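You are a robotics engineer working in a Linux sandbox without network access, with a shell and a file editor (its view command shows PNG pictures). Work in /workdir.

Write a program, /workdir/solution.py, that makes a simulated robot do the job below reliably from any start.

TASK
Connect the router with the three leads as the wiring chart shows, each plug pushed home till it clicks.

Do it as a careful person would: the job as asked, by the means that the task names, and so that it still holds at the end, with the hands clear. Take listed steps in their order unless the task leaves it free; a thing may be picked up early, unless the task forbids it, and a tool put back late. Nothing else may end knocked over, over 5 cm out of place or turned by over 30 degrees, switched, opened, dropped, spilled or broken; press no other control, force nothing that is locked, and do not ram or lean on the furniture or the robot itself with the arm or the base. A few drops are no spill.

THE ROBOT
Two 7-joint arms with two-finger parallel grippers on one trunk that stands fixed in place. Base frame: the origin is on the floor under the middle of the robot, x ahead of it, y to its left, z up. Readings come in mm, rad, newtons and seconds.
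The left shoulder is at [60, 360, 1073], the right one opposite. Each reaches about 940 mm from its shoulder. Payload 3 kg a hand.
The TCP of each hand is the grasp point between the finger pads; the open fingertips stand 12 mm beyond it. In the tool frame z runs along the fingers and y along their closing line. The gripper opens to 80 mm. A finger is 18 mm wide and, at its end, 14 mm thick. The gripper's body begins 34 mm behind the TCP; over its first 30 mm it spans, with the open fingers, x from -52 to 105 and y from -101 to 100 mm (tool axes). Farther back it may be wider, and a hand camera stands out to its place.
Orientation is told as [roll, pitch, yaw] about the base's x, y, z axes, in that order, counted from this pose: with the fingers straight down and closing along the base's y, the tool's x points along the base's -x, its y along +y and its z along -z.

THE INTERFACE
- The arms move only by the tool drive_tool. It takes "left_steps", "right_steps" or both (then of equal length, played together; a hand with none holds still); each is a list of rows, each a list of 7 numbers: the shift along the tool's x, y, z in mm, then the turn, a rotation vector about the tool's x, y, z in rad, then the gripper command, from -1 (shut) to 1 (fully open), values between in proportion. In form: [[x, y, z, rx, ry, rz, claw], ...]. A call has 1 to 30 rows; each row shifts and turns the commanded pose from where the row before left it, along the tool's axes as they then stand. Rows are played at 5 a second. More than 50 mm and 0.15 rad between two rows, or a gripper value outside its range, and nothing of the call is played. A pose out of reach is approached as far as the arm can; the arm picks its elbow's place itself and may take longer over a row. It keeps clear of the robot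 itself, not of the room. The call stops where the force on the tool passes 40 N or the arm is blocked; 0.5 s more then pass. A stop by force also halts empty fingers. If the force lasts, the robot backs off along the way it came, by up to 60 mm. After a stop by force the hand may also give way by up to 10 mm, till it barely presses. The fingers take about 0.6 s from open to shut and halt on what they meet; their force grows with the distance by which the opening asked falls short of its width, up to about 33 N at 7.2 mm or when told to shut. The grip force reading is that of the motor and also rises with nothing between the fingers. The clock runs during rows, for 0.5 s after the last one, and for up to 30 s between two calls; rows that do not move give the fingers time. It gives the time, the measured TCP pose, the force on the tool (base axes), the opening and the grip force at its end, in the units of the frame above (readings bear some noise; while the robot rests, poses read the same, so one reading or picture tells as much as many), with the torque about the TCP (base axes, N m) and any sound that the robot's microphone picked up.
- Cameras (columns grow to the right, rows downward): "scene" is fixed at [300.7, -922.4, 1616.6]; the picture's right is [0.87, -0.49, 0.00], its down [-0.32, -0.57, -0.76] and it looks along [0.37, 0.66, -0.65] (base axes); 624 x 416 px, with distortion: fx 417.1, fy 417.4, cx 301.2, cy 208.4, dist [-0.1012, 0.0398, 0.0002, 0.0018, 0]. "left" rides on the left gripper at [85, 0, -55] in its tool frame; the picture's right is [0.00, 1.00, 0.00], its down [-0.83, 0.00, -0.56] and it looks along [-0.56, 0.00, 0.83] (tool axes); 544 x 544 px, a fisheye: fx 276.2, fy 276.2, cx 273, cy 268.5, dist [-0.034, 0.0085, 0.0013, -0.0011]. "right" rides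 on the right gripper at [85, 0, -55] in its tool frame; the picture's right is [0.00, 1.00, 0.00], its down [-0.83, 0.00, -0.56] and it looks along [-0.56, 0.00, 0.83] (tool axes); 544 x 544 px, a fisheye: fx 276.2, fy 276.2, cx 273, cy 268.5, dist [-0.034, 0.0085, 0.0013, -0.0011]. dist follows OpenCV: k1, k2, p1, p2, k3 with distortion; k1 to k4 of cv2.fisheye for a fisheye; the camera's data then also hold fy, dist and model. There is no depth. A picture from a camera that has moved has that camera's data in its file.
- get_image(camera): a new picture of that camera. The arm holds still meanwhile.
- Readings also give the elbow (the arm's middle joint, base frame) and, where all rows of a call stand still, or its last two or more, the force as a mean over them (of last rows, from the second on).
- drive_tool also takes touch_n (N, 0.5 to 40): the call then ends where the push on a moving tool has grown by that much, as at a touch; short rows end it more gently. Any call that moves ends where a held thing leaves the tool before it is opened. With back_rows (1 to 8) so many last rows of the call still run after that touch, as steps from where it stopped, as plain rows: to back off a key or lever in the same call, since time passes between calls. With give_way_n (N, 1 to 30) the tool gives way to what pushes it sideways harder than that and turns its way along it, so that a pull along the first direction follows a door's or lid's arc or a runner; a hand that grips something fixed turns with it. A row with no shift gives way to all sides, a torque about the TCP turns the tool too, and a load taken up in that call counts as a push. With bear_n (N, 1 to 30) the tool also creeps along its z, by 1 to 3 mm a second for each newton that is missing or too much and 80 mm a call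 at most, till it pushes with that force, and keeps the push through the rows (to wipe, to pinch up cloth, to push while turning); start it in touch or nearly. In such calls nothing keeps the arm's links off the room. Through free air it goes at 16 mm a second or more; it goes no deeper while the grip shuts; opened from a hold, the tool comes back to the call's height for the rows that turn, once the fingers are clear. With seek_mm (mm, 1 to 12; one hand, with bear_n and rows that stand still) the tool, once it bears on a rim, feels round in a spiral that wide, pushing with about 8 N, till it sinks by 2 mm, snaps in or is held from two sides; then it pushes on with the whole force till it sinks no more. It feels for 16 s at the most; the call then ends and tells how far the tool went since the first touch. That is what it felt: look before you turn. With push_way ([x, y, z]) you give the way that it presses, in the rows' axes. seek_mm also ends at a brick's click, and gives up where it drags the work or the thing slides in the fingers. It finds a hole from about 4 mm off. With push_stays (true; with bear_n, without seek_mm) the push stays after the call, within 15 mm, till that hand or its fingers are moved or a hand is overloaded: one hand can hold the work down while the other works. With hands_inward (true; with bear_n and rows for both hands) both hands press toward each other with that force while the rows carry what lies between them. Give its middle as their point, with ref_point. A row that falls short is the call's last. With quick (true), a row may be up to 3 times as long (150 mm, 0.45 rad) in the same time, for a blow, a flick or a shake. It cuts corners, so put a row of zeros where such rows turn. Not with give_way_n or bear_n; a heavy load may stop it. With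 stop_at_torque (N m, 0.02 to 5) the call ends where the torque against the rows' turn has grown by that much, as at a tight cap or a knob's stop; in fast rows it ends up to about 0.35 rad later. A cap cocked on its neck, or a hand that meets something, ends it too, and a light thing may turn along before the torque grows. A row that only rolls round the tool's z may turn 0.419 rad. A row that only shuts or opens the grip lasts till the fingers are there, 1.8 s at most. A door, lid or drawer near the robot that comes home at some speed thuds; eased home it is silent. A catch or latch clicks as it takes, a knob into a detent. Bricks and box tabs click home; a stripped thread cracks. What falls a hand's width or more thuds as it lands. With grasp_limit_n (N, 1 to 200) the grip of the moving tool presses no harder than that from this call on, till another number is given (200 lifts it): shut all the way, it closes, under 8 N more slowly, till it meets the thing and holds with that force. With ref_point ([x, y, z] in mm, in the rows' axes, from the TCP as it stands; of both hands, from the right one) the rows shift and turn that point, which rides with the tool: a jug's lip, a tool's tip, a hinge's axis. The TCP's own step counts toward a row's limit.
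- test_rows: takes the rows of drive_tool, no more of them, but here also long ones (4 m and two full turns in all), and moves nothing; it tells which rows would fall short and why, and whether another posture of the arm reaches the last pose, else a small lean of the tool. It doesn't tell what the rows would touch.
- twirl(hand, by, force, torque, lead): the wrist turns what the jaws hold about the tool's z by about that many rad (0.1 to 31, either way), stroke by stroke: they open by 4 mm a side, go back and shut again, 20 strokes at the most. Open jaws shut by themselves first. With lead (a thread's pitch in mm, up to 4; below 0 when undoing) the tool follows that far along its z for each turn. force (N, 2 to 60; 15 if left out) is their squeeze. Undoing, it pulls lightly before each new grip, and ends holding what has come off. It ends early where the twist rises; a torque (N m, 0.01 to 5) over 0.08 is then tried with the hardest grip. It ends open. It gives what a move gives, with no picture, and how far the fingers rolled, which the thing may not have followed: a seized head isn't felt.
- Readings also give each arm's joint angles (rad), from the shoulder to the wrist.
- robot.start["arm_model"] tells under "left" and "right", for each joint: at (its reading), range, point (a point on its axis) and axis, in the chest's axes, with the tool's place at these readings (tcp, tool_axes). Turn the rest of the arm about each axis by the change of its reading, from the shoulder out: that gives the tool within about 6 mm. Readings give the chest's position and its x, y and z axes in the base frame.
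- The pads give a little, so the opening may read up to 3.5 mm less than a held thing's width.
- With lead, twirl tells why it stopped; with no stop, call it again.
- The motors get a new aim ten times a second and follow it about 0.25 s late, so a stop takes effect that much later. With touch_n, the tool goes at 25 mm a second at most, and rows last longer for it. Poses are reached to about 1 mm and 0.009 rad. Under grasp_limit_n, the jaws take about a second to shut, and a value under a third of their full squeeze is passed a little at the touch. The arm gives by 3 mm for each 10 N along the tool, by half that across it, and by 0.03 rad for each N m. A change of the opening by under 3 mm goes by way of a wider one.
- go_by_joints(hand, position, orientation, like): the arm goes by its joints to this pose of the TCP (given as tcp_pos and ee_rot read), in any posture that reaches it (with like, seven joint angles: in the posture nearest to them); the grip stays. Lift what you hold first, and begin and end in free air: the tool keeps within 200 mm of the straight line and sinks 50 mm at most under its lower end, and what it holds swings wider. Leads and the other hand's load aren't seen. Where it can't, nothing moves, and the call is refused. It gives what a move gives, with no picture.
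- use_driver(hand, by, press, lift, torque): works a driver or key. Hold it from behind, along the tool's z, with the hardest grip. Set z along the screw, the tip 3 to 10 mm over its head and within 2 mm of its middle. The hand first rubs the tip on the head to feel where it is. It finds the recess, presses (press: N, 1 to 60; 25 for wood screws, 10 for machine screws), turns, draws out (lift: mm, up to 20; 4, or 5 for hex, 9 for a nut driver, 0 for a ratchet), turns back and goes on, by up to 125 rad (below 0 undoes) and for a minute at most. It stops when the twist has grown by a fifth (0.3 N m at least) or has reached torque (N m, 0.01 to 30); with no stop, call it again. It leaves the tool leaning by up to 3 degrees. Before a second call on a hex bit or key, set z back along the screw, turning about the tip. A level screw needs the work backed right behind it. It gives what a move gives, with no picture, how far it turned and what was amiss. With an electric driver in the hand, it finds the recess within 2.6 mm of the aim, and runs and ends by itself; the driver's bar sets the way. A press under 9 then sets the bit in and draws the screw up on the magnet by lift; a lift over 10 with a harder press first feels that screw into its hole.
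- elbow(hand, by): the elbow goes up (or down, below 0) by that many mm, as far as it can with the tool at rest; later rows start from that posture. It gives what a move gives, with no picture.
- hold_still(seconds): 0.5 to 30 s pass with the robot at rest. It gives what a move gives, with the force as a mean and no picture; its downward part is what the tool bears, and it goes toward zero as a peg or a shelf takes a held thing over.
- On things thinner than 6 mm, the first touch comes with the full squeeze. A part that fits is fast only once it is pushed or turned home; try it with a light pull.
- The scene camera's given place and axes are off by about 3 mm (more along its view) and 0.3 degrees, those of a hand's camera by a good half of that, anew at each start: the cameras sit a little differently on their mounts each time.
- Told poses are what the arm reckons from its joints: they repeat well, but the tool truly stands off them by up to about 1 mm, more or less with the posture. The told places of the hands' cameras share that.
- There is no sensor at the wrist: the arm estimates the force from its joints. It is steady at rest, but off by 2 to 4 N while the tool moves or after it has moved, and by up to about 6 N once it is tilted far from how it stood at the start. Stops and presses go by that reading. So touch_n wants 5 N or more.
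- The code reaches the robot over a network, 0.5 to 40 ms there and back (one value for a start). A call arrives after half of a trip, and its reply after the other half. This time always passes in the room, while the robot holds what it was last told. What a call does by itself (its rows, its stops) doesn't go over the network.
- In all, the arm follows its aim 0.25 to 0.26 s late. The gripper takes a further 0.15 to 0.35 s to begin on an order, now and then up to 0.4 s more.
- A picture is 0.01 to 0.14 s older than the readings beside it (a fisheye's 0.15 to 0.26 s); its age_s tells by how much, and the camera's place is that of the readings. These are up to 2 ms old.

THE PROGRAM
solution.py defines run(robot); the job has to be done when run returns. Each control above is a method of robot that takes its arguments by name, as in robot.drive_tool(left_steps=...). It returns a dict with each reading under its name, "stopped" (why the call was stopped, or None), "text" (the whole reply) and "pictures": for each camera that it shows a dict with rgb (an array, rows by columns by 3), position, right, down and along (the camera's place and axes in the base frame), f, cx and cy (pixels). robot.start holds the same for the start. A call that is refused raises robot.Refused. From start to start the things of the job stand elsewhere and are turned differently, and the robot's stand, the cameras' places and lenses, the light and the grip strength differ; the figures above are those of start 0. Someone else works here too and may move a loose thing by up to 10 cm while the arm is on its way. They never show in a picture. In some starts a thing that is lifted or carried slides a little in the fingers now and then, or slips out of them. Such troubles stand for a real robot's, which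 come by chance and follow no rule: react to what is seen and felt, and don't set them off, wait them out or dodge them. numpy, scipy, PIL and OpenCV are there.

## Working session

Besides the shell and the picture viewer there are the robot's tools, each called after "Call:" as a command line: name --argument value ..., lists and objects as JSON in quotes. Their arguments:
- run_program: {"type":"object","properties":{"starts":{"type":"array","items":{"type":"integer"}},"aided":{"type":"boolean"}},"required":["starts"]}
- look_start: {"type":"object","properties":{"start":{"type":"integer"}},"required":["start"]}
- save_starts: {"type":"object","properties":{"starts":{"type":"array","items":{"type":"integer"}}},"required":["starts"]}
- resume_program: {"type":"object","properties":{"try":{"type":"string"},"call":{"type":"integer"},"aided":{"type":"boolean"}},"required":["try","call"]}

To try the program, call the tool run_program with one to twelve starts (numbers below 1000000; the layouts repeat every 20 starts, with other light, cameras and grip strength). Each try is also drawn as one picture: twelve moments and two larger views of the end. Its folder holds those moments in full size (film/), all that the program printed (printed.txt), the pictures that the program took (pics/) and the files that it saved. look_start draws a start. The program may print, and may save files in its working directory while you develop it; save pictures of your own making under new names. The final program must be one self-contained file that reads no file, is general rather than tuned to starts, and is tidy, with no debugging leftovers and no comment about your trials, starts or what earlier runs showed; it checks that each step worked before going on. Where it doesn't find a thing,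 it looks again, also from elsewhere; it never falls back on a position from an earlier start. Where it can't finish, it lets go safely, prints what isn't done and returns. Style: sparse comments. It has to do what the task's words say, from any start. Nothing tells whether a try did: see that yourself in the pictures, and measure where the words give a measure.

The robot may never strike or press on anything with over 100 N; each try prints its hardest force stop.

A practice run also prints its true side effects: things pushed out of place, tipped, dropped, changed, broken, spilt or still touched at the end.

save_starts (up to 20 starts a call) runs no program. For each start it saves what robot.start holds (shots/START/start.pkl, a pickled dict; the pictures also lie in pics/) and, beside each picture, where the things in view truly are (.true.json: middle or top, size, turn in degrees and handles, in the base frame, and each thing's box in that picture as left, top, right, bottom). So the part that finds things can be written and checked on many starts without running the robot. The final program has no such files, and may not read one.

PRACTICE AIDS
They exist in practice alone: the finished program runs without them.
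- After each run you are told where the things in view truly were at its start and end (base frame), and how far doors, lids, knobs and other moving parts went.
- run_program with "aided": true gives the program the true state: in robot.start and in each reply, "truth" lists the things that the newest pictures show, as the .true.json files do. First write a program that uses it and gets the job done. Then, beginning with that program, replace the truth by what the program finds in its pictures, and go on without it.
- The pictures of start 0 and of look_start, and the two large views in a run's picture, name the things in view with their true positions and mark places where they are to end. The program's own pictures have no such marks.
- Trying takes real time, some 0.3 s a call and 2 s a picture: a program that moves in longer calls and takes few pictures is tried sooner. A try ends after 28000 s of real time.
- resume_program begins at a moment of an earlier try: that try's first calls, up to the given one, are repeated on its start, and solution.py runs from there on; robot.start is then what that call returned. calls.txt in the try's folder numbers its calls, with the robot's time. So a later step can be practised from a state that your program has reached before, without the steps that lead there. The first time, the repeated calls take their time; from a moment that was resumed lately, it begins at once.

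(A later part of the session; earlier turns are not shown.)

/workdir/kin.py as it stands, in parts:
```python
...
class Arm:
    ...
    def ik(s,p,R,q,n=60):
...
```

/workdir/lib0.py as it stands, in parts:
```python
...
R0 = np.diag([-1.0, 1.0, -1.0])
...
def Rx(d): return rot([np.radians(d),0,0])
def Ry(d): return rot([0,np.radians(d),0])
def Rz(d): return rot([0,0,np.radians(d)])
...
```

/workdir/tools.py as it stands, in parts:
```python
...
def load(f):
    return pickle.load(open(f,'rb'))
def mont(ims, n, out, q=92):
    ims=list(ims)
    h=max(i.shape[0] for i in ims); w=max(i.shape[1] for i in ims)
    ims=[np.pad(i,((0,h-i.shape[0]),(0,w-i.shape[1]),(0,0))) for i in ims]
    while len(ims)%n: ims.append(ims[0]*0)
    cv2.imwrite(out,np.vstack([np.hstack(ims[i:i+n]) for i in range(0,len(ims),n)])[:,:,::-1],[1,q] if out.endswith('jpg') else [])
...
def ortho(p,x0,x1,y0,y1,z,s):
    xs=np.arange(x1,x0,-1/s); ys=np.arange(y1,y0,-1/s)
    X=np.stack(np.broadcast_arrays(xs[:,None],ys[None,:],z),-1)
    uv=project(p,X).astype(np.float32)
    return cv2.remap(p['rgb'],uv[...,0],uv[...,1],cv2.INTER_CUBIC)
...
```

```bash
cd /workdir && ls && cat lib0.py && cat tools.py && cat kin.py && ls runs && ls runs/007_start1 runs/007_start1/pics
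```

```text
kin.py
lib0.py
pics
runs
shots
solution.py
start0
t1.py
t2.py
tools.py
v
import numpy as np, cv2, pickle
from scipy.spatial.transform import Rotation as Rot
R0 = np.diag([-1.0, 1.0, -1.0])
def rot(v): return Rot.from_rotvec(np.asarray(v, float)).as_matrix()
def Rx(d): return rot([np.radians(d),0,0])
def Ry(d): return rot([0,np.radians(d),0])
def Rz(d): return rot([0,0,np.radians(d)])
class Bot:
    def __init__(s, robot):
        s.r = robot; s.last = robot.start; s.claw = {'left':1.0,'right':1.0}; s.n=0
        s.state = dict(robot.start)
    def upd(s, rep):
        s.last = rep; s.state.update(rep); return rep
    def pose(s, h):
        return np.array(s.state[h+'_tcp_pos'],float), Rot.from_euler('xyz', s.state[h+'_ee_rot']).as_matrix() @ R0
    def rows(s, h, p, R, step=40, turn=0.12, claw=None, frm=None):
        p0, Ra = frm or s.pose(h)
        if claw is not None: s.claw[h]=claw
        rv = Rot.from_matrix(Ra.T @ R).as_rotvec()
        n = int(max(1, np.ceil(np.linalg.norm(p-p0)/step), np.ceil(np.linalg.norm(rv)/turn)))
        out=[]
        for i in range(n):
            Ri = Ra @ rot(rv*i/n)
            out.append([float(x) for x in [*(Ri.T @ (p-p0)/n), *(rv/n), s.claw[h]]])
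        return out
    def move(s, h, p, R, step=40, turn=0.12, claw=None, **kw):
        rows = s.rows(h, np.asarray(p,float), R, step, turn, claw)
        for i in range(0,len(rows),30):
            rep = s.upd(s.r.drive_tool(**{h+'_steps':rows[i:i+30]}, **kw))
            if rep['stopped']: print('STOP', rep['stopped']); break
        q,Q = s.pose(h)
        print(h,'move err', np.round(q-p,1), np.round(np.degrees(Rot.from_matrix(Q@R.T).as_rotvec()),2), 'F', s.state[h+'_ft_force'], 'w', s.state[h+'_grip_width'], 'q', s.state[h+'_joint angles'])
        return rep
    def pic(s, cam, name):
        rep = s.r.get_image(camera=cam)
        p = rep['pictures'][cam]
        pickle.dump({'pic':p,'state':{k:v for k,v in s.state.items() if k not in('pictures','arm_model')}}, open(f'{name}.pkl','wb'))
        return p
Z=np.array([0,0,1.0])
def frame(x,z):
    z=np.asarray(z,float)/np.linalg.norm(z); x=np.asarray(x,float); x=x-z*(x@z); x/=np.linalg.norm(x)
    return np.stack([x,np.cross(z,x),z],1)
def pickR(n,b):
    b=np.radians(b); n=np.asarray(n,float)
    return frame(np.cos(b)*n+np.sin(b)*Z, np.sin(b)*n-np.cos(b)*Z)
CAM=np.array([85,0,-55.]); CAMR=np.array([[0,1,0],[-.827,0,-.562],[-.562,0,.827]]).T
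def lookat(c,t,up=Z):
    al=np.asarray(t,float)-c; al/=np.linalg.norm(al); dn=np.asarray(up,float)-al*(al@up); dn/=np.linalg.norm(dn)
    R=np.stack([np.cross(dn,al),dn,al],1)@CAMR.T
    R=Rot.from_matrix(R).as_matrix()
    return np.asarray(c,float)-R@CAM,R
def truth(b,cam,key):
    r=b.r.get_image(camera=cam)
    t=r['truth']; t=t['things'] if isinstance(t,dict) else t
    for th in t:
        if key in th['name'] and 'plug' in th['name']: print('   T',{k:v for k,v in th.items() if k not in('box','size')})
def grip(b,h,c,n=4):
    b.claw[h]=c; r=b.upd(b.r.drive_tool(**{h+'_steps':[[0,0,0,0,0,0,c]]*n})); print('grip',b.state[h+'_grip_width'],b.state[h+'_grip_force'],b.state[h+'_ft_force'])
def move2(b,tl,tr,step=30,turn=0.1):
    T={'left':tl,'right':tr}; n=1
    for h,(p,R) in T.items():
        p0,Ra=b.pose(h); n=max(n,np.ceil(np.linalg.norm(np.asarray(p)-p0)/step),np.ceil(Rot.from_matrix(Ra.T@R).magnitude()/turn))
    n=int(n); rows={}
    for h,(p,R) in T.items():
        p0,Ra=b.pose(h); rv=Rot.from_matrix(Ra.T@R).as_rotvec()
        rows[h]=[[float(x) for x in [*((Ra@rot(rv*i/n)).T@(np.asarray(p)-p0)/n),*(rv/n),b.claw[h]]] for i in range(n)]
    for i in range(0,n,30):
        rep=b.upd(b.r.drive_tool(left_steps=rows['left'][i:i+30],right_steps=rows['right'][i:i+30]))
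        if rep['stopped']: print('STOP',rep['stopped']); break
    for h,(p,R) in T.items():
        q,Q=b.pose(h); print(h,'move2 err',np.round(q-p,1),np.round(np.degrees(Rot.from_matrix(Q@R.T).magnitude()),1),'w',b.state[h+'_grip_width'],'q',b.state[h+'_joint angles'])
def tplugs(b,cam,key):
    t=b.r.get_image(camera=cam)['truth']; t=t['things'] if isinstance(t,dict) else t
    o=sorted([x for x in t if x['name']==key+' plug'],key=lambda x:-x['centre'][1]); print('   T',[(x['centre'],x['yaw'],x['tilt']) for x in o]); return o
import pickle, numpy as np, cv2, glob, json
def load(f):
    return pickle.load(open(f,'rb'))
def mont(ims, n, out, q=92):
    ims=list(ims)
    h=max(i.shape[0] for i in ims); w=max(i.shape[1] for i in ims)
    ims=[np.pad(i,((0,h-i.shape[0]),(0,w-i.shape[1]),(0,0))) for i in ims]
    while len(ims)%n: ims.append(ims[0]*0)
    cv2.imwrite(out,np.vstack([np.hstack(ims[i:i+n]) for i in range(0,len(ims),n)])[:,:,::-1],[1,q] if out.endswith('jpg') else [])
def project(p, X):
    X=np.asarray(X,float); d=X-np.asarray(p['position'])
    c=np.stack([d@np.asarray(p['right']),d@np.asarray(p['down']),d@np.asarray(p['along'])],-1)
    k=p['dist']
    if p['model']=='fisheye':
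        r=np.hypot(c[...,0],c[...,1])+1e-9; t=np.arctan2(r,c[...,2]); t2=t*t
        s=t*(1+t2*(k[0]+t2*(k[1]+t2*(k[2]+t2*k[3]))))/r
        x,y=c[...,0]*s,c[...,1]*s
    else:
        a,b=c[...,0]/c[...,2],c[...,1]/c[...,2]; r2=a*a+b*b; g=1+r2*(k[0]+r2*(k[1]+r2*k[4]))
        x=a*g+2*k[2]*a*b+k[3]*(r2+2*a*a); y=b*g+k[2]*(r2+2*b*b)+2*k[3]*a*b
    return np.stack([p['cx']+p['f']*x,p['cy']+p['fy']*y],-1)
def ray(p,uv):
    uv=np.asarray(uv,float); x=(uv[...,0]-p['cx'])/p['f']; y=(uv[...,1]-p['cy'])/p['fy']; k=p['dist']
    if p['model']=='fisheye':
        td=np.hypot(x,y)+1e-12; t=td.copy()
        for _ in range(10):
            t2=t*t; t=td/(1+t2*(k[0]+t2*(k[1]+t2*(k[2]+t2*k[3]))))
        c=np.stack([np.sin(t)*x/td,np.sin(t)*y/td,np.cos(t)],-1)
    else:
        q=cv2.undistortPoints(np.stack([x,y],-1).reshape(-1,1,2),np.eye(3),np.array(k,float)).reshape(uv.shape)
        c=np.concatenate([q,np.ones(q.shape[:-1]+(1,))],-1); c/=np.linalg.norm(c,axis=-1,keepdims=True)
    return c@np.array([p['right'],p['down'],p['along']])
def ortho(p,x0,x1,y0,y1,z,s):
    xs=np.arange(x1,x0,-1/s); ys=np.arange(y1,y0,-1/s)
    X=np.stack(np.broadcast_arrays(xs[:,None],ys[None,:],z),-1)
    uv=project(p,X).astype(np.float32)
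    return cv2.remap(p['rgb'],uv[...,0],uv[...,1],cv2.INTER_CUBIC)
def crop(im,u0,v0,u1,v1,s): return cv2.resize(np.ascontiguousarray(im[v0:v1,u0:u1]),None,fx=s,fy=s,interpolation=cv2.INTER_CUBIC)
def grid(im,x1,y1,s,step=10):
    im=im.copy()
    for x in range(int(x1//step*step),int(x1-im.shape[0]/s),-step):
        v=int((x1-x)*s); cv2.line(im,(0,v),(12,v),(255,0,0),1); cv2.putText(im,str(x),(14,v+4),0,0.4,(255,0,0),1)
    for y in range(int(y1//step*step),int(y1-im.shape[1]/s),-step):
        u=int((y1-y)*s); cv2.line(im,(u,0),(u,12),(255,0,0),1); cv2.putText(im,str(y),(u-12,24),0,0.4,(255,0,0),1)
    return im
import numpy as np, pickle
from scipy.spatial.transform import Rotation as Rot
from lib0 import *
class Arm:
    def __init__(s, start, h):
        m=start['arm_model'][h]; C=np.array(start['chest axes']).T; c=np.array(start['chest position'])
        s.at=np.array(m['at']); s.lo,s.hi=np.array(m['range']).T
        s.pt=np.array(m['point'])@C.T+c; s.ax=np.array(m['axis'])@C.T; s.ax/=np.linalg.norm(s.ax,axis=1)[:,None]
        s.tcp=C@np.array(m['tcp'])+c; s.R=C@np.array(m['tool_axes']).T
    def fk(s,q):
        R=np.eye(3); t=np.zeros(3); P=[];A=[]
        for i in range(7):
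            P.append(R@s.pt[i]+t); A.append(R@s.ax[i])
            a=s.ax[i]; d=q[i]-s.at[i]; K=np.array([[0,-a[2],a[1]],[a[2],0,-a[0]],[-a[1],a[0],0]])
            Q=np.eye(3)+np.sin(d)*K+(1-np.cos(d))*K@K
            t=t+R@(s.pt[i]-Q@s.pt[i]); R=R@Q
        return R@s.tcp+t,R@s.R,np.array(P),np.array(A)
    def ik(s,p,R,q,n=60):
        q=np.array(q,float)
        for _ in range(n):
            x,Q,P,A=s.fk(q)
            e=np.r_[(p-x)/300,Rot.from_matrix(R@Q.T).as_rotvec()]
            if np.abs(e).max()<1e-3: return q
            J=np.r_[np.cross(A,x-P).T/300,A.T]
            dq=J.T@np.linalg.solve(J@J.T+1e-3*np.eye(6),e)
            q=np.clip(q+dq*min(1,0.4/np.abs(dq).max()),s.lo,s.hi)
        return None
002_start0
003_start0
004_start0
005_start0
006_start0
007_start1
007_start10
007_start11
007_start17
007_start4
007_start9
runs/007_start1:
calls.txt
film
film.png
pics
printed.txt
solution.py

runs/007_start1/pics:
000_left.json
000_left.png
000_right.json
000_right.png
000_scene.json
000_scene.png
003_left.json
003_left.png
004_right.json
004_right.png
008_left.json
008_left.png
009_right.json
009_right.png
012_left.json
012_left.png
013_right.json
013_right.png
017_left.json
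017_left.png
018_right.json
018_right.png
```

```bash
cd /workdir && tail -50 solution.py && cat runs/007_start1/calls.txt | cut -c1-200 && cat shots/1/pics/000_scene.true.json | head -c 5000
```

```text
        p = rep['pictures'][cam]
        pickle.dump({'pic':p,'state':{k:v for k,v in s.state.items() if k not in('pictures','arm_model')}}, open(f'{name}.pkl','wb'))
        return p
Z=np.array([0,0,1.0])
def frame(x,z):
    z=np.asarray(z,float)/np.linalg.norm(z); x=np.asarray(x,float); x=x-z*(x@z); x/=np.linalg.norm(x)
    return np.stack([x,np.cross(z,x),z],1)
def pickR(n,b):
    b=np.radians(b); n=np.asarray(n,float)
    return frame(np.cos(b)*n+np.sin(b)*Z, np.sin(b)*n-np.cos(b)*Z)
CAM=np.array([85,0,-55.]); CAMR=np.array([[0,1,0],[-.827,0,-.562],[-.562,0,.827]]).T
def lookat(c,t,up=Z):
    al=np.asarray(t,float)-c; al/=np.linalg.norm(al); dn=np.asarray(up,float)-al*(al@up); dn/=np.linalg.norm(dn)
    R=np.stack([np.cross(dn,al),dn,al],1)@CAMR.T
    R=Rot.from_matrix(R).as_matrix()
    return np.asarray(c,float)-R@CAM,R
def truth(b,cam,key):
    r=b.r.get_image(camera=cam)
    t=r['truth']; t=t['things'] if isinstance(t,dict) else t
    for th in t:
        if key in th['name'] and 'plug' in th['name']: print('   T',{k:v for k,v in th.items() if k not in('box','size')})
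def grip(b,h,c,n=4):
    b.claw[h]=c; r=b.upd(b.r.drive_tool(**{h+'_steps':[[0,0,0,0,0,0,c]]*n})); print('grip',b.state[h+'_grip_width'],b.state[h+'_grip_force'],b.state[h+'_ft_force'])
def move2(b,tl,tr,step=30,turn=0.1):
    T={'left':tl,'right':tr}; n=1
    for h,(p,R) in T.items():
        p0,Ra=b.pose(h); n=max(n,np.ceil(np.linalg.norm(np.asarray(p)-p0)/step),np.ceil(Rot.from_matrix(Ra.T@R).magnitude()/turn))
    n=int(n); rows={}
    for h,(p,R) in T.items():
        p0,Ra=b.pose(h); rv=Rot.from_matrix(Ra.T@R).as_rotvec()
        rows[h]=[[float(x) for x in [*((Ra@rot(rv*i/n)).T@(np.asarray(p)-p0)/n),*(rv/n),b.claw[h]]] for i in range(n)]
    for i in range(0,n,30):
        rep=b.upd(b.r.drive_tool(left_steps=rows['left'][i:i+30],right_steps=rows['right'][i:i+30]))
        if rep['stopped']: print('STOP',rep['stopped']); break
    for h,(p,R) in T.items():
        q,Q=b.pose(h); print(h,'move2 err',np.round(q-p,1),np.round(np.degrees(Rot.from_matrix(Q@R.T).magnitude()),1),'w',b.state[h+'_grip_width'],'q',b.state[h+'_joint angles'])
def tplugs(b,cam,key):
    t=b.r.get_image(camera=cam)['truth']; t=t['things'] if isinstance(t,dict) else t
    o=sorted([x for x in t if x['name']==key+' plug'],key=lambda x:-x['centre'][1]); print('   T',[(x['centre'],x['yaw'],x['tilt']) for x in o]); return o
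def run(robot):
    b = Bot(robot)
    t=robot.start['truth']; t=t['things'] if isinstance(t,dict) else t
    rem=[x for x in t if x['name'].startswith('remote')]
    O=np.array([783,38,846.])+(np.array(rem[0]['centre'])-[720,-400,809] if rem else 0)
    print(O)
    views=[((-110,0,130),0,0),((-50,20,70),-50,0),((-90,0,100),35,-25),((-30,0,60),0,10)]
    for (u,v,z),yaw,pitch in views:
        move2(b,(O+[u,130+v,z],Rz(yaw)@Ry(pitch)@R0),(O+[u,-230-v,z],Rz(-yaw)@Ry(pitch)@R0),step=45,turn=0.14)
        robot.hold_still(seconds=0.5)
        robot.get_image(camera='left'); robot.get_image(camera='right')
1 2.5 s drive_tool
2 3.5 s hold_still
3 3.5 s get_image
4 3.6 s get_image
5 6.2 s drive_tool
6 7.2 s hold_still
7 7.2 s get_image
8 7.3 s get_image
9 10.0 s drive_tool
10 11.0 s hold_still
11 11.0 s get_image
12 11.0 s get_image
13 13.1 s drive_tool
14 14.1 s hold_still
15 14.1 s get_image
16 14.1 s get_image
{"time_s": 0.0, "things": [{"name": "blue lead", "centre": [658.0, 3.0, 804.0], "corners": [[606.0, 163.0, 807.0], [704.0, -158.0, 806.0], [704.0, -158.0, 806.0], [606.0, 163.0, 807.0]], "top_z": 807.0, "box": [151, 215, 279, 255]}, {"name": "blue plug", "centre": [601.0, 186.0, 806.0], "size": [15.0, 13.0, 51.0], "yaw": 12.0, "tilt": 90, "foot_top_z": [800.0, 813.0], "box": [141, 251, 151, 258]}, {"name": "blue plug", "centre": [708.0, -181.0, 806.0], "size": [15.0, 13.0, 51.0], "yaw": -171.0, "tilt": 90, "foot_top_z": [800.0, 813.0], "box": [279, 211, 299, 219]}, {"name": "yellow lead", "centre": [654.0, -2.0, 803.0], "corners": [[664.0, 165.0, 806.0], [663.0, -171.0, 806.0], [663.0, -171.0, 806.0], [664.0, 165.0, 806.0]], "top_z": 806.0, "box": [152, 230, 284, 241]}, {"name": "yellow plug", "centre": [667.0, 189.0, 806.0], "size": [15.0, 13.0, 51.0], "yaw": -7.0,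 "tilt": 90, "foot_top_z": [800.0, 813.0], "box": [132, 226, 152, 234]}, {"name": "yellow plug", "centre": [666.0, -194.0, 806.0], "size": [15.0, 13.0, 51.0], "yaw": -172.0, "tilt": 90, "foot_top_z": [800.0, 813.0], "box": [284, 227, 304, 235]}, {"name": "black lead", "centre": [611.0, -84.0, 803.0], "corners": [[624.0, 81.0, 808.0], [639.0, -249.0, 806.0], [639.0, -249.0, 806.0], [624.0, 81.0, 808.0]], "top_z": 808.0, "box": [184, 240, 315, 261]}, {"name": "black plug", "centre": [630.0, 101.0, 807.0], "size": [13.0, 13.0, 48.0], "yaw": -17.0, "tilt": 88, "foot_top_z": [800.0, 814.0], "box": [167, 240, 184, 248]}, {"name": "black plug", "centre": [646.0, -269.0, 806.0], "size": [13.0, 13.0, 48.0], "yaw": -161.0, "tilt": 90, "foot_top_z": [800.0, 813.0], "box": [314, 234, 333, 242]}, {"name": "remote control", "centre": [720.0, -400.0, 809.0], "size": [46.0, 175.0, 17.0], "yaw": 160.0, "tilt": 0, "foot_top_z": [800.0, 817.0], "box": [340, 192, 366, 213]}]}
```

```bash
cd /workdir && cat > t3.py <<'E'
from tools import *
import sys
def lp(f):
    p=json.load(open(f[:-4]+'.json')); p['rgb']=cv2.imread(f)[:,:,::-1].copy(); return p
if __name__=='__main__':
    fs=sorted(glob.glob('runs/007_start1/pics/*.png'))
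    print(open(fs[-1][:-4]+'.json').read())
    mont([lp(f)['rgb'] for f in fs if 'scene' not in f][:12],4,'v/m.jpg')
E
python3 t3.py
```

```text
{"position": [678.3, -190.8, 974.4], "right": [-0.0019, 1.0, 0.0002], "down": [0.9121, 0.0017, 0.4101], "along": [0.4101, 0.001, -0.9121], "f": 276.2, "cx": 273.0, "cy": 268.5, "fy": 276.2, "dist": [-0.034, 0.0085, 0.0013, -0.0011], "model": "fisheye", "age_s": 0.188}
```

View /workdir/v/m.jpg

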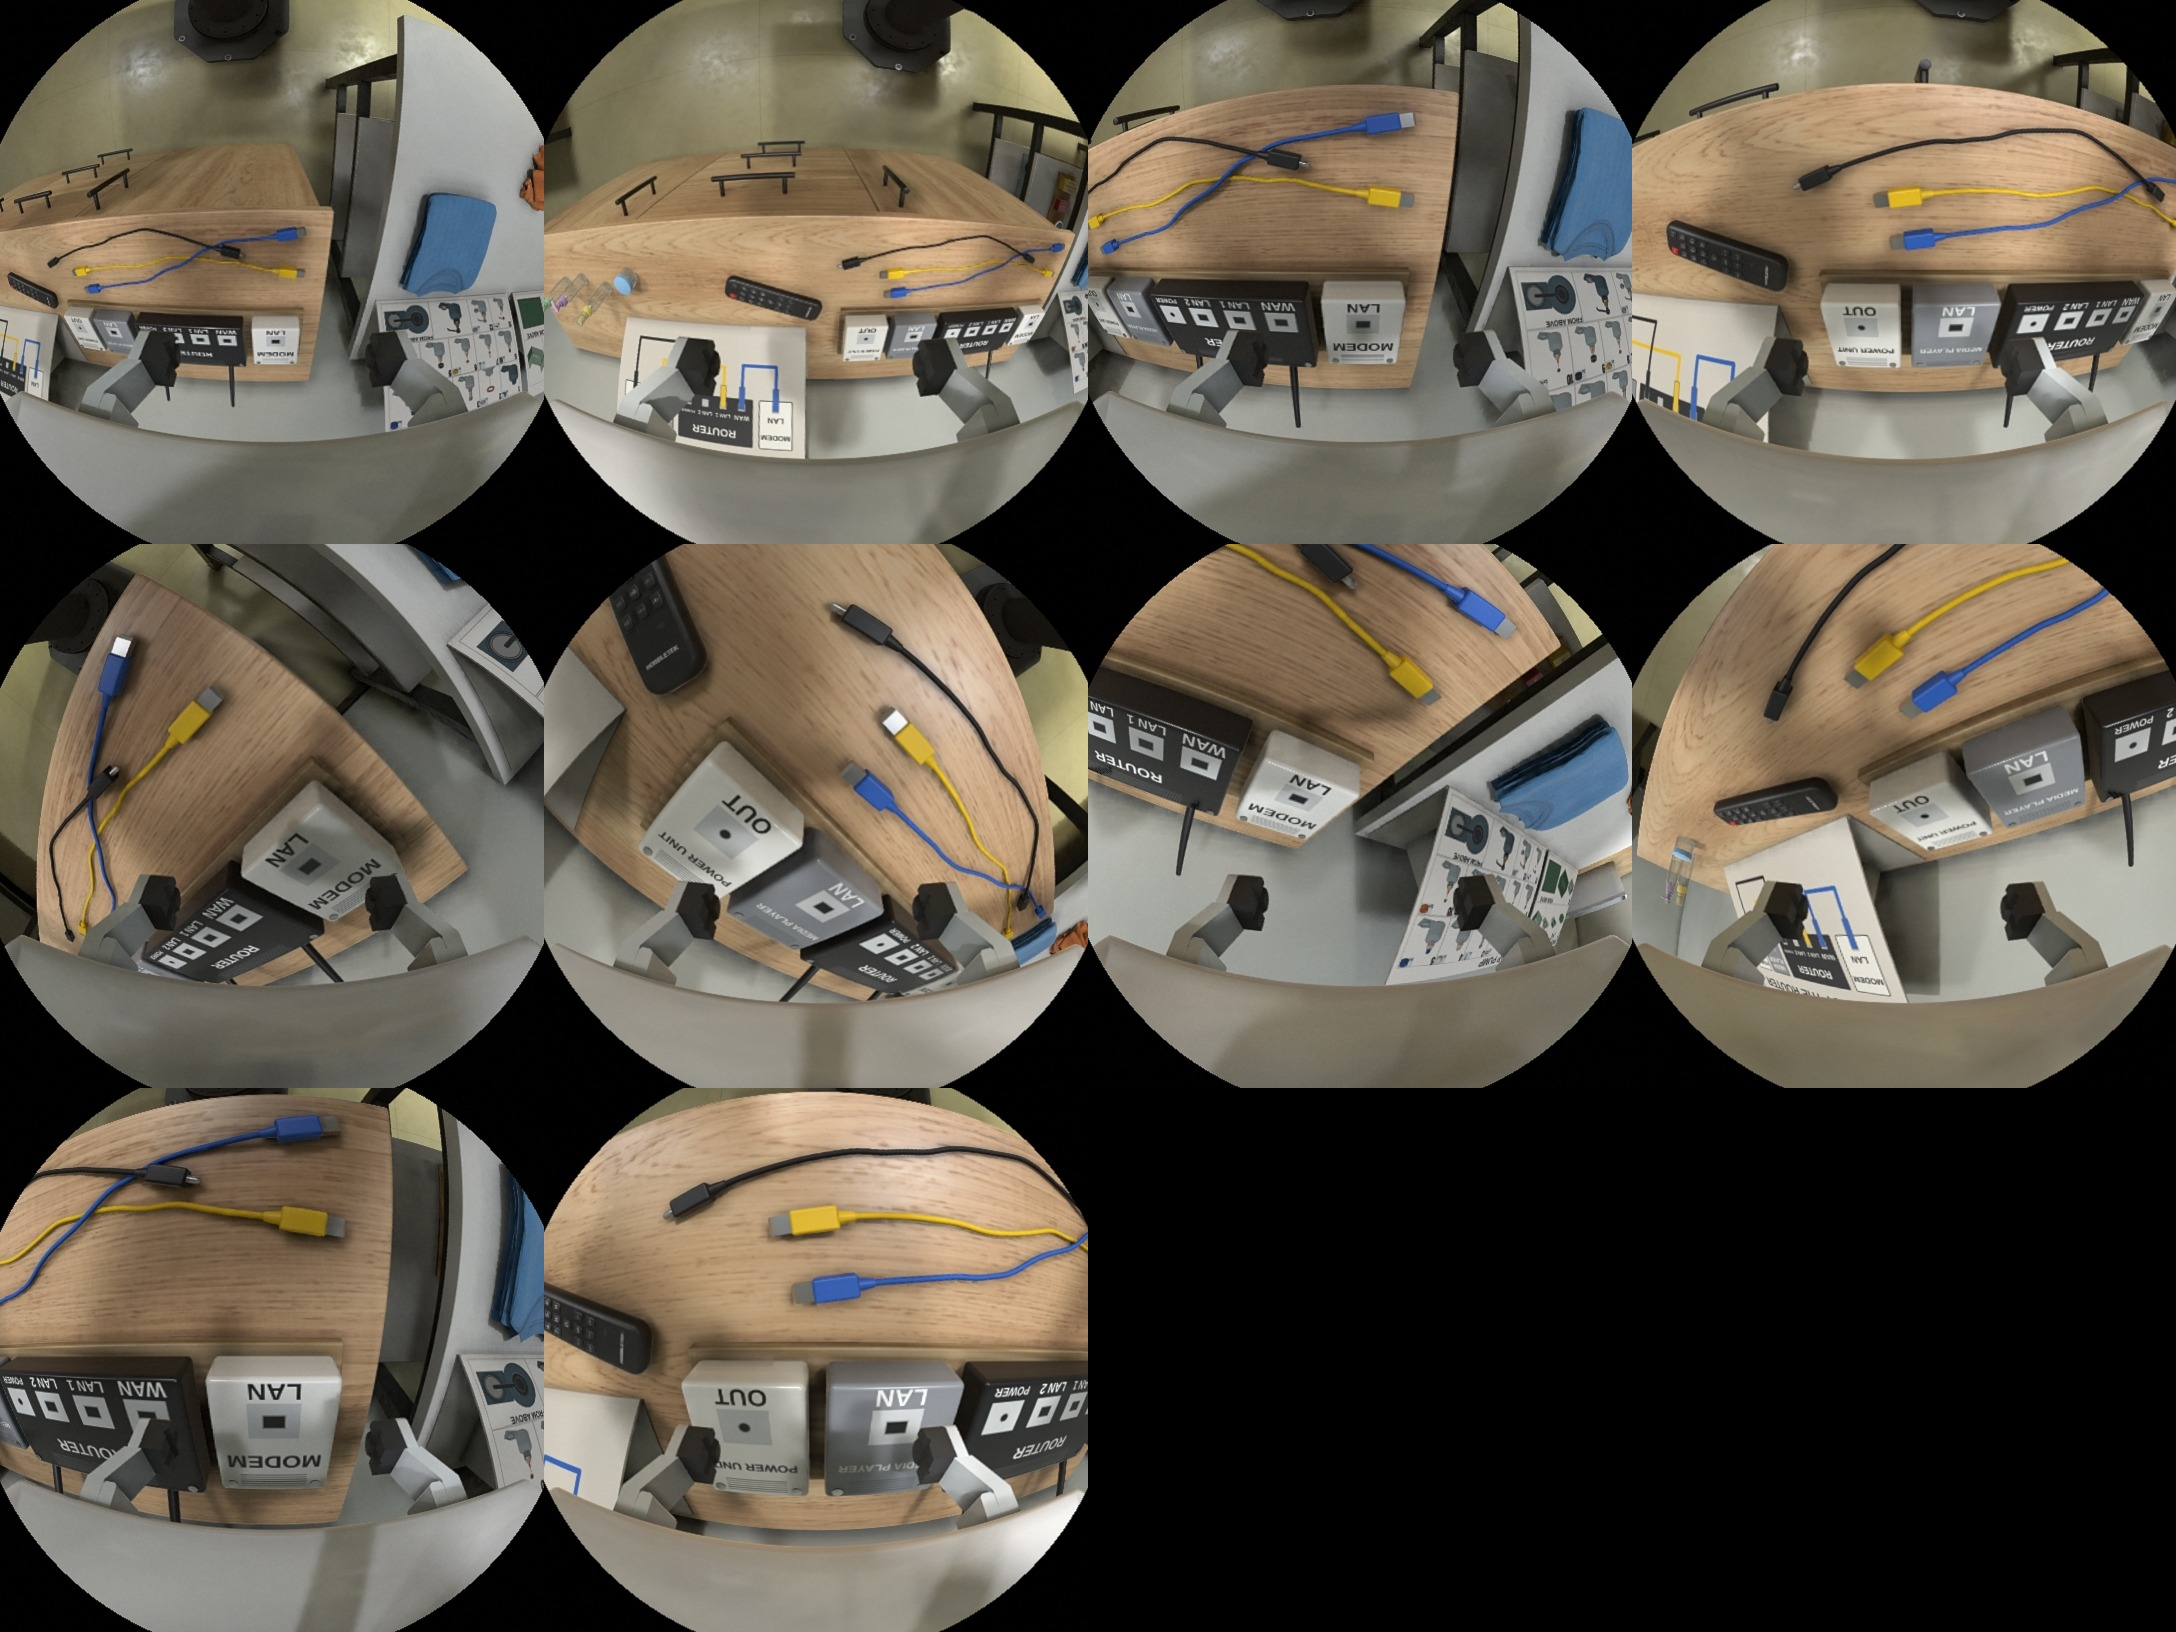

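View /workdir/runs/006_start0/film.png

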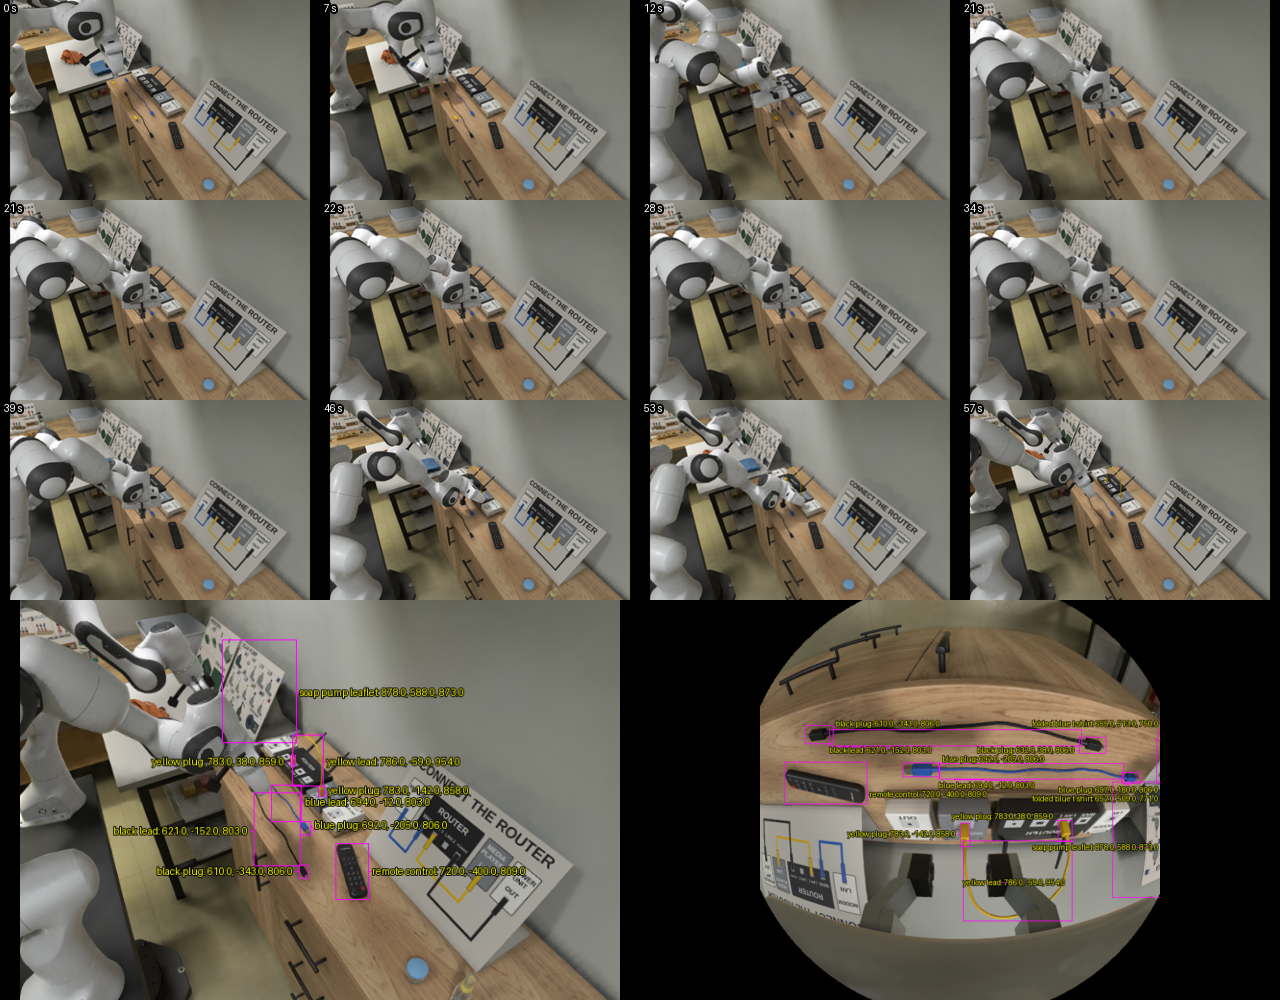

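```bash
cd /workdir && cat > t4.py <<'E'
from t3 import *
SH={1:(0,0),4:(0,0),9:(-50,-50),10:(0,50),11:(0,50),17:(0,150)}
V=[132,48,0,-48,-96,-180,-270]
ims=[]
for s in [1,17]:
    fs=sorted(glob.glob(f'runs/007_start{s}/pics/*.png'))
    for f in fs:
        if 'scene' in f: continue
        p=lp(f); ox,oy=783+SH[s][0],38+SH[s][1]
        ims.append(ortho(p,ox-40,ox+30,oy-310,oy+170,846,2))
mont(ims,2,'v/m.jpg')
E
python3 t4.py
```

```text
(no output)
```

View /workdir/v/m.jpg

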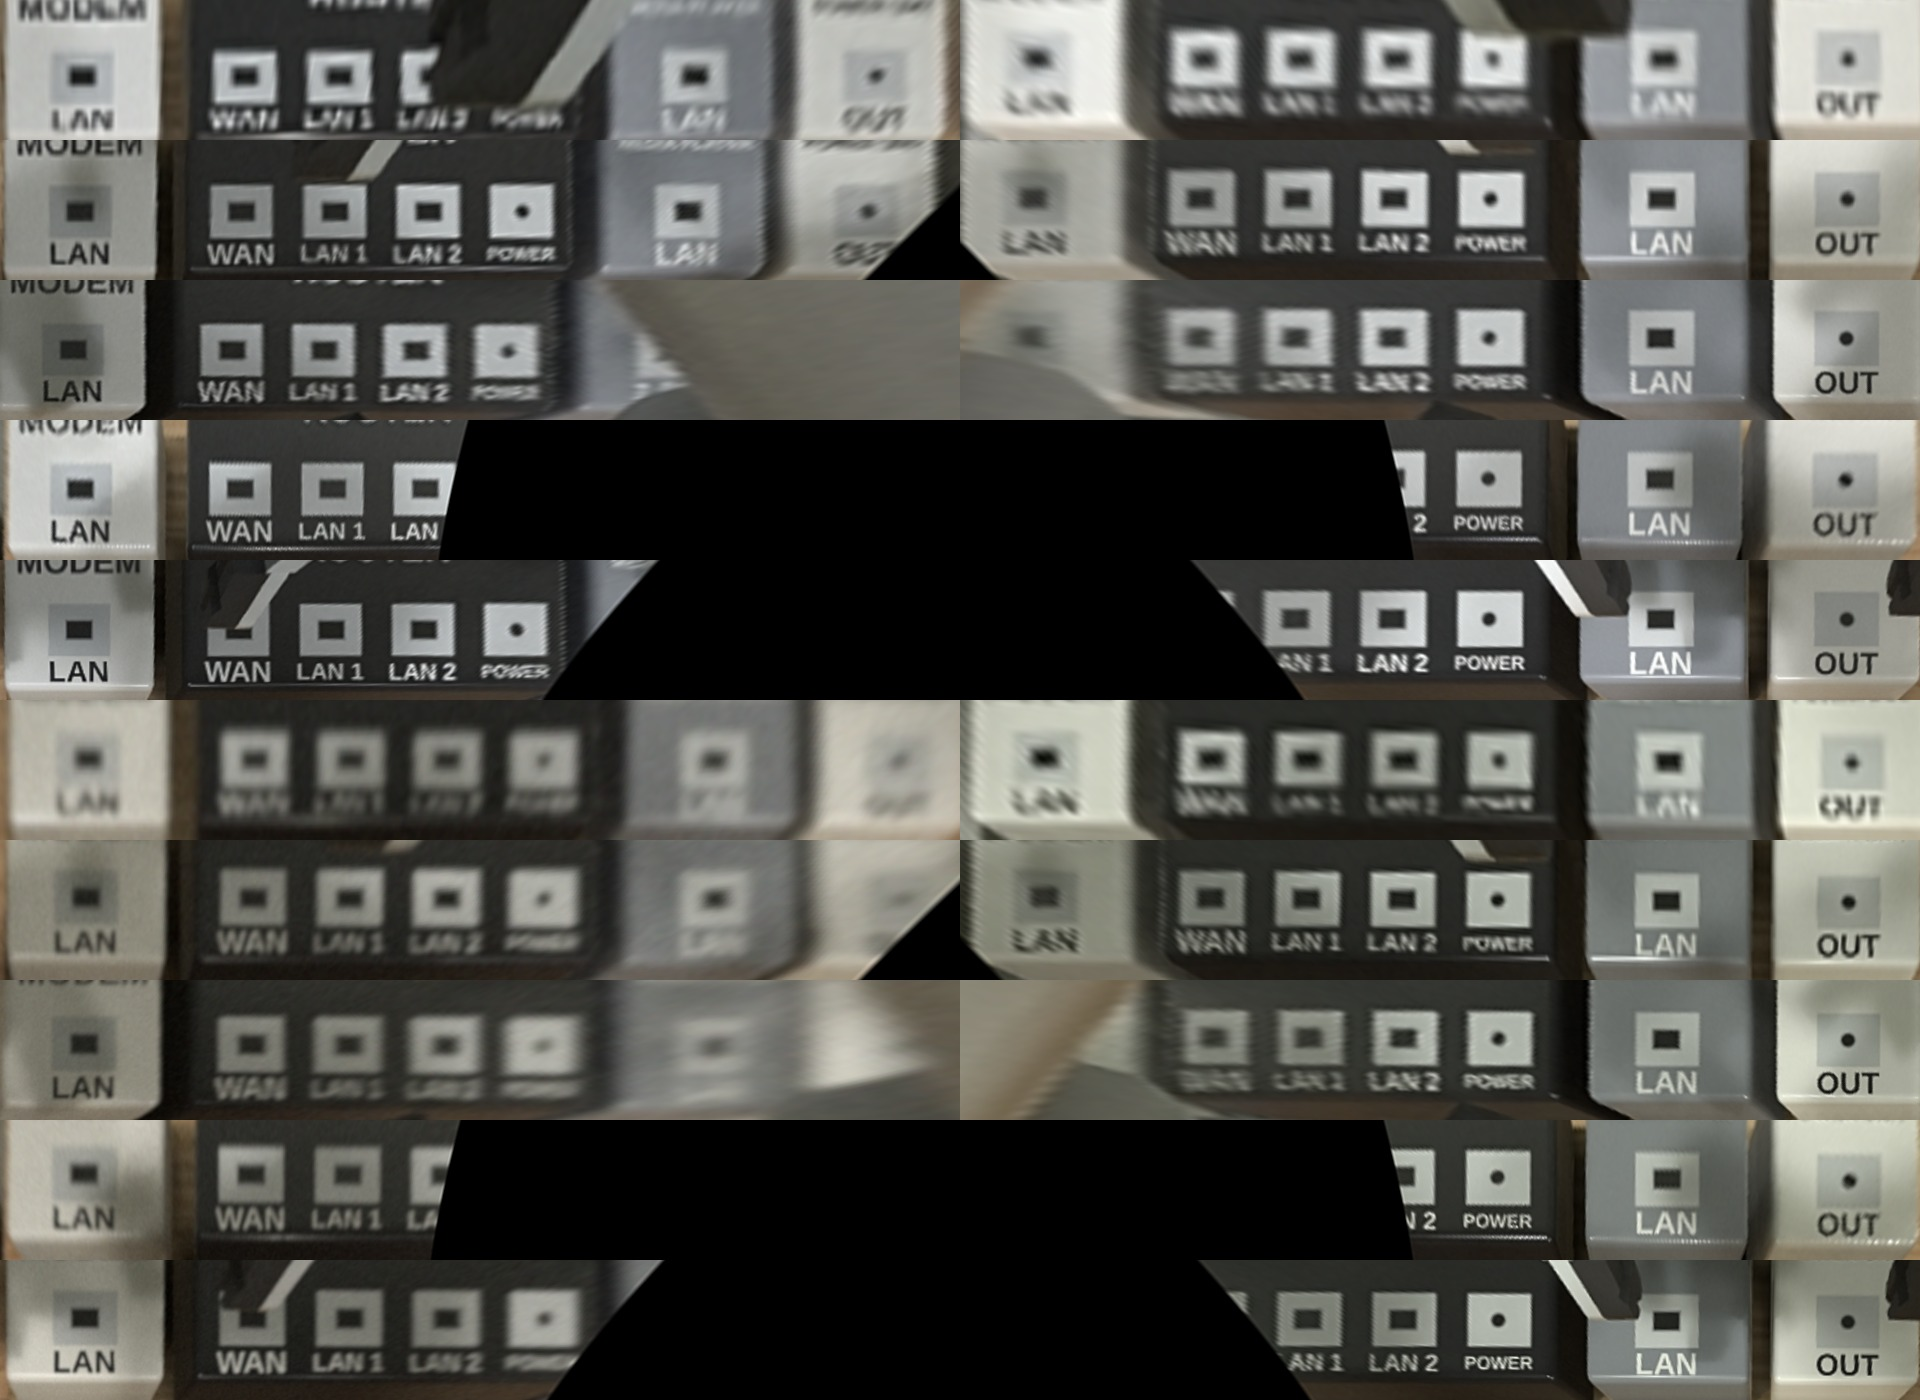

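```bash
cd /workdir && cat > t5.py <<'E'
from kin import *
from tools import load
st=load('shots/17/start.pkl')
A={h:Arm(st,h) for h in('left','right')}
print(A['right'].lo,A['right'].hi, st['chest position'], st['chest axes'])
rng=np.random.default_rng(0)
def reach(h,p,R):
    a=A[h]
    for k in range(6):
        q0=a.at if k==0 else np.clip(a.at+rng.normal(0,.7,7),a.lo,a.hi)
        q=a.ik(p,R,q0,150)
        if q is not None: return q
for b in (42,30,15,0):
  for az,ro in ((0,0),(6,0),(6,6),(10,8)):
    R=Rx(ro)@Rz(az)@Ry(-(90-b))@R0
    y=100
    while y<300:
        q=reach('right',np.array([773.5,y+10,864]),R)
        if q is None: break
        y+=10; ql=q
    print(b,az,ro,'max y',y,np.round(ql,2))
E
python3 t5.py
```

```text
[-2.86234 -1.72788 -2.86234  0.10472 -2.86234 -0.57596 -3.64774] [2.86234 1.72788 2.86234 3.03687 2.86234 3.12414 2.07694] [0.1, -0.0, 1073.0] [[1.0, 0.0, 0.0], [0.0, 1.0, 0.0], [0.0, 0.0, 1.0]]
42 0 0 max y 190 [ 0.74  1.43 -0.09  0.5  -0.74  0.69  1.21]
42 6 0 max y 200 [ 0.73  1.46 -0.09  0.46 -0.68  0.62  1.09]
42 6 6 max y 200 [ 0.74  1.36 -0.15  0.67 -0.66  0.45  1.21]
42 10 8 max y 210 [ 0.73  1.41 -0.14  0.6  -0.58  0.39  1.11]
30 0 0 max y 200 [ 0.78  1.44 -0.18  0.53 -1.01  0.62  1.51]
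30 6 0 max y 210 [ 0.77  1.48 -0.21  0.48 -0.94  0.52  1.42]
30 6 6 max y 210 [ 0.8   1.43 -0.32  0.6  -0.9   0.4   1.57]
30 10 8 max y 220 [ 0.81  1.55 -0.51  0.44 -0.55  0.33  1.4 ]
15 0 0 max y 200 [ 0.8   1.43 -0.17  0.58 -1.51  0.67  1.94]
15 6 0 max y 210 [ 0.79  1.46 -0.23  0.54 -1.5   0.55  1.94]
15 6 6 max y 210 [-2.04 -1.73  1.77  0.71 -0.01  0.24  1.7 ]
15 10 8 max y 100 [-2.04 -1.73  1.77  0.71 -0.01  0.24  1.7 ]
0 0 0 max y 100 [-2.04 -1.73  1.77  0.71 -0.01  0.24  1.7 ]
0 6 0 max y 100 [-2.04 -1.73  1.77  0.71 -0.01  0.24  1.7 ]
0 6 6 max y 100 [-2.04 -1.73  1.77  0.71 -0.01  0.24  1.7 ]
0 10 8 max y 100 [-2.04 -1.73  1.77  0.71 -0.01  0.24  1.7 ]
```

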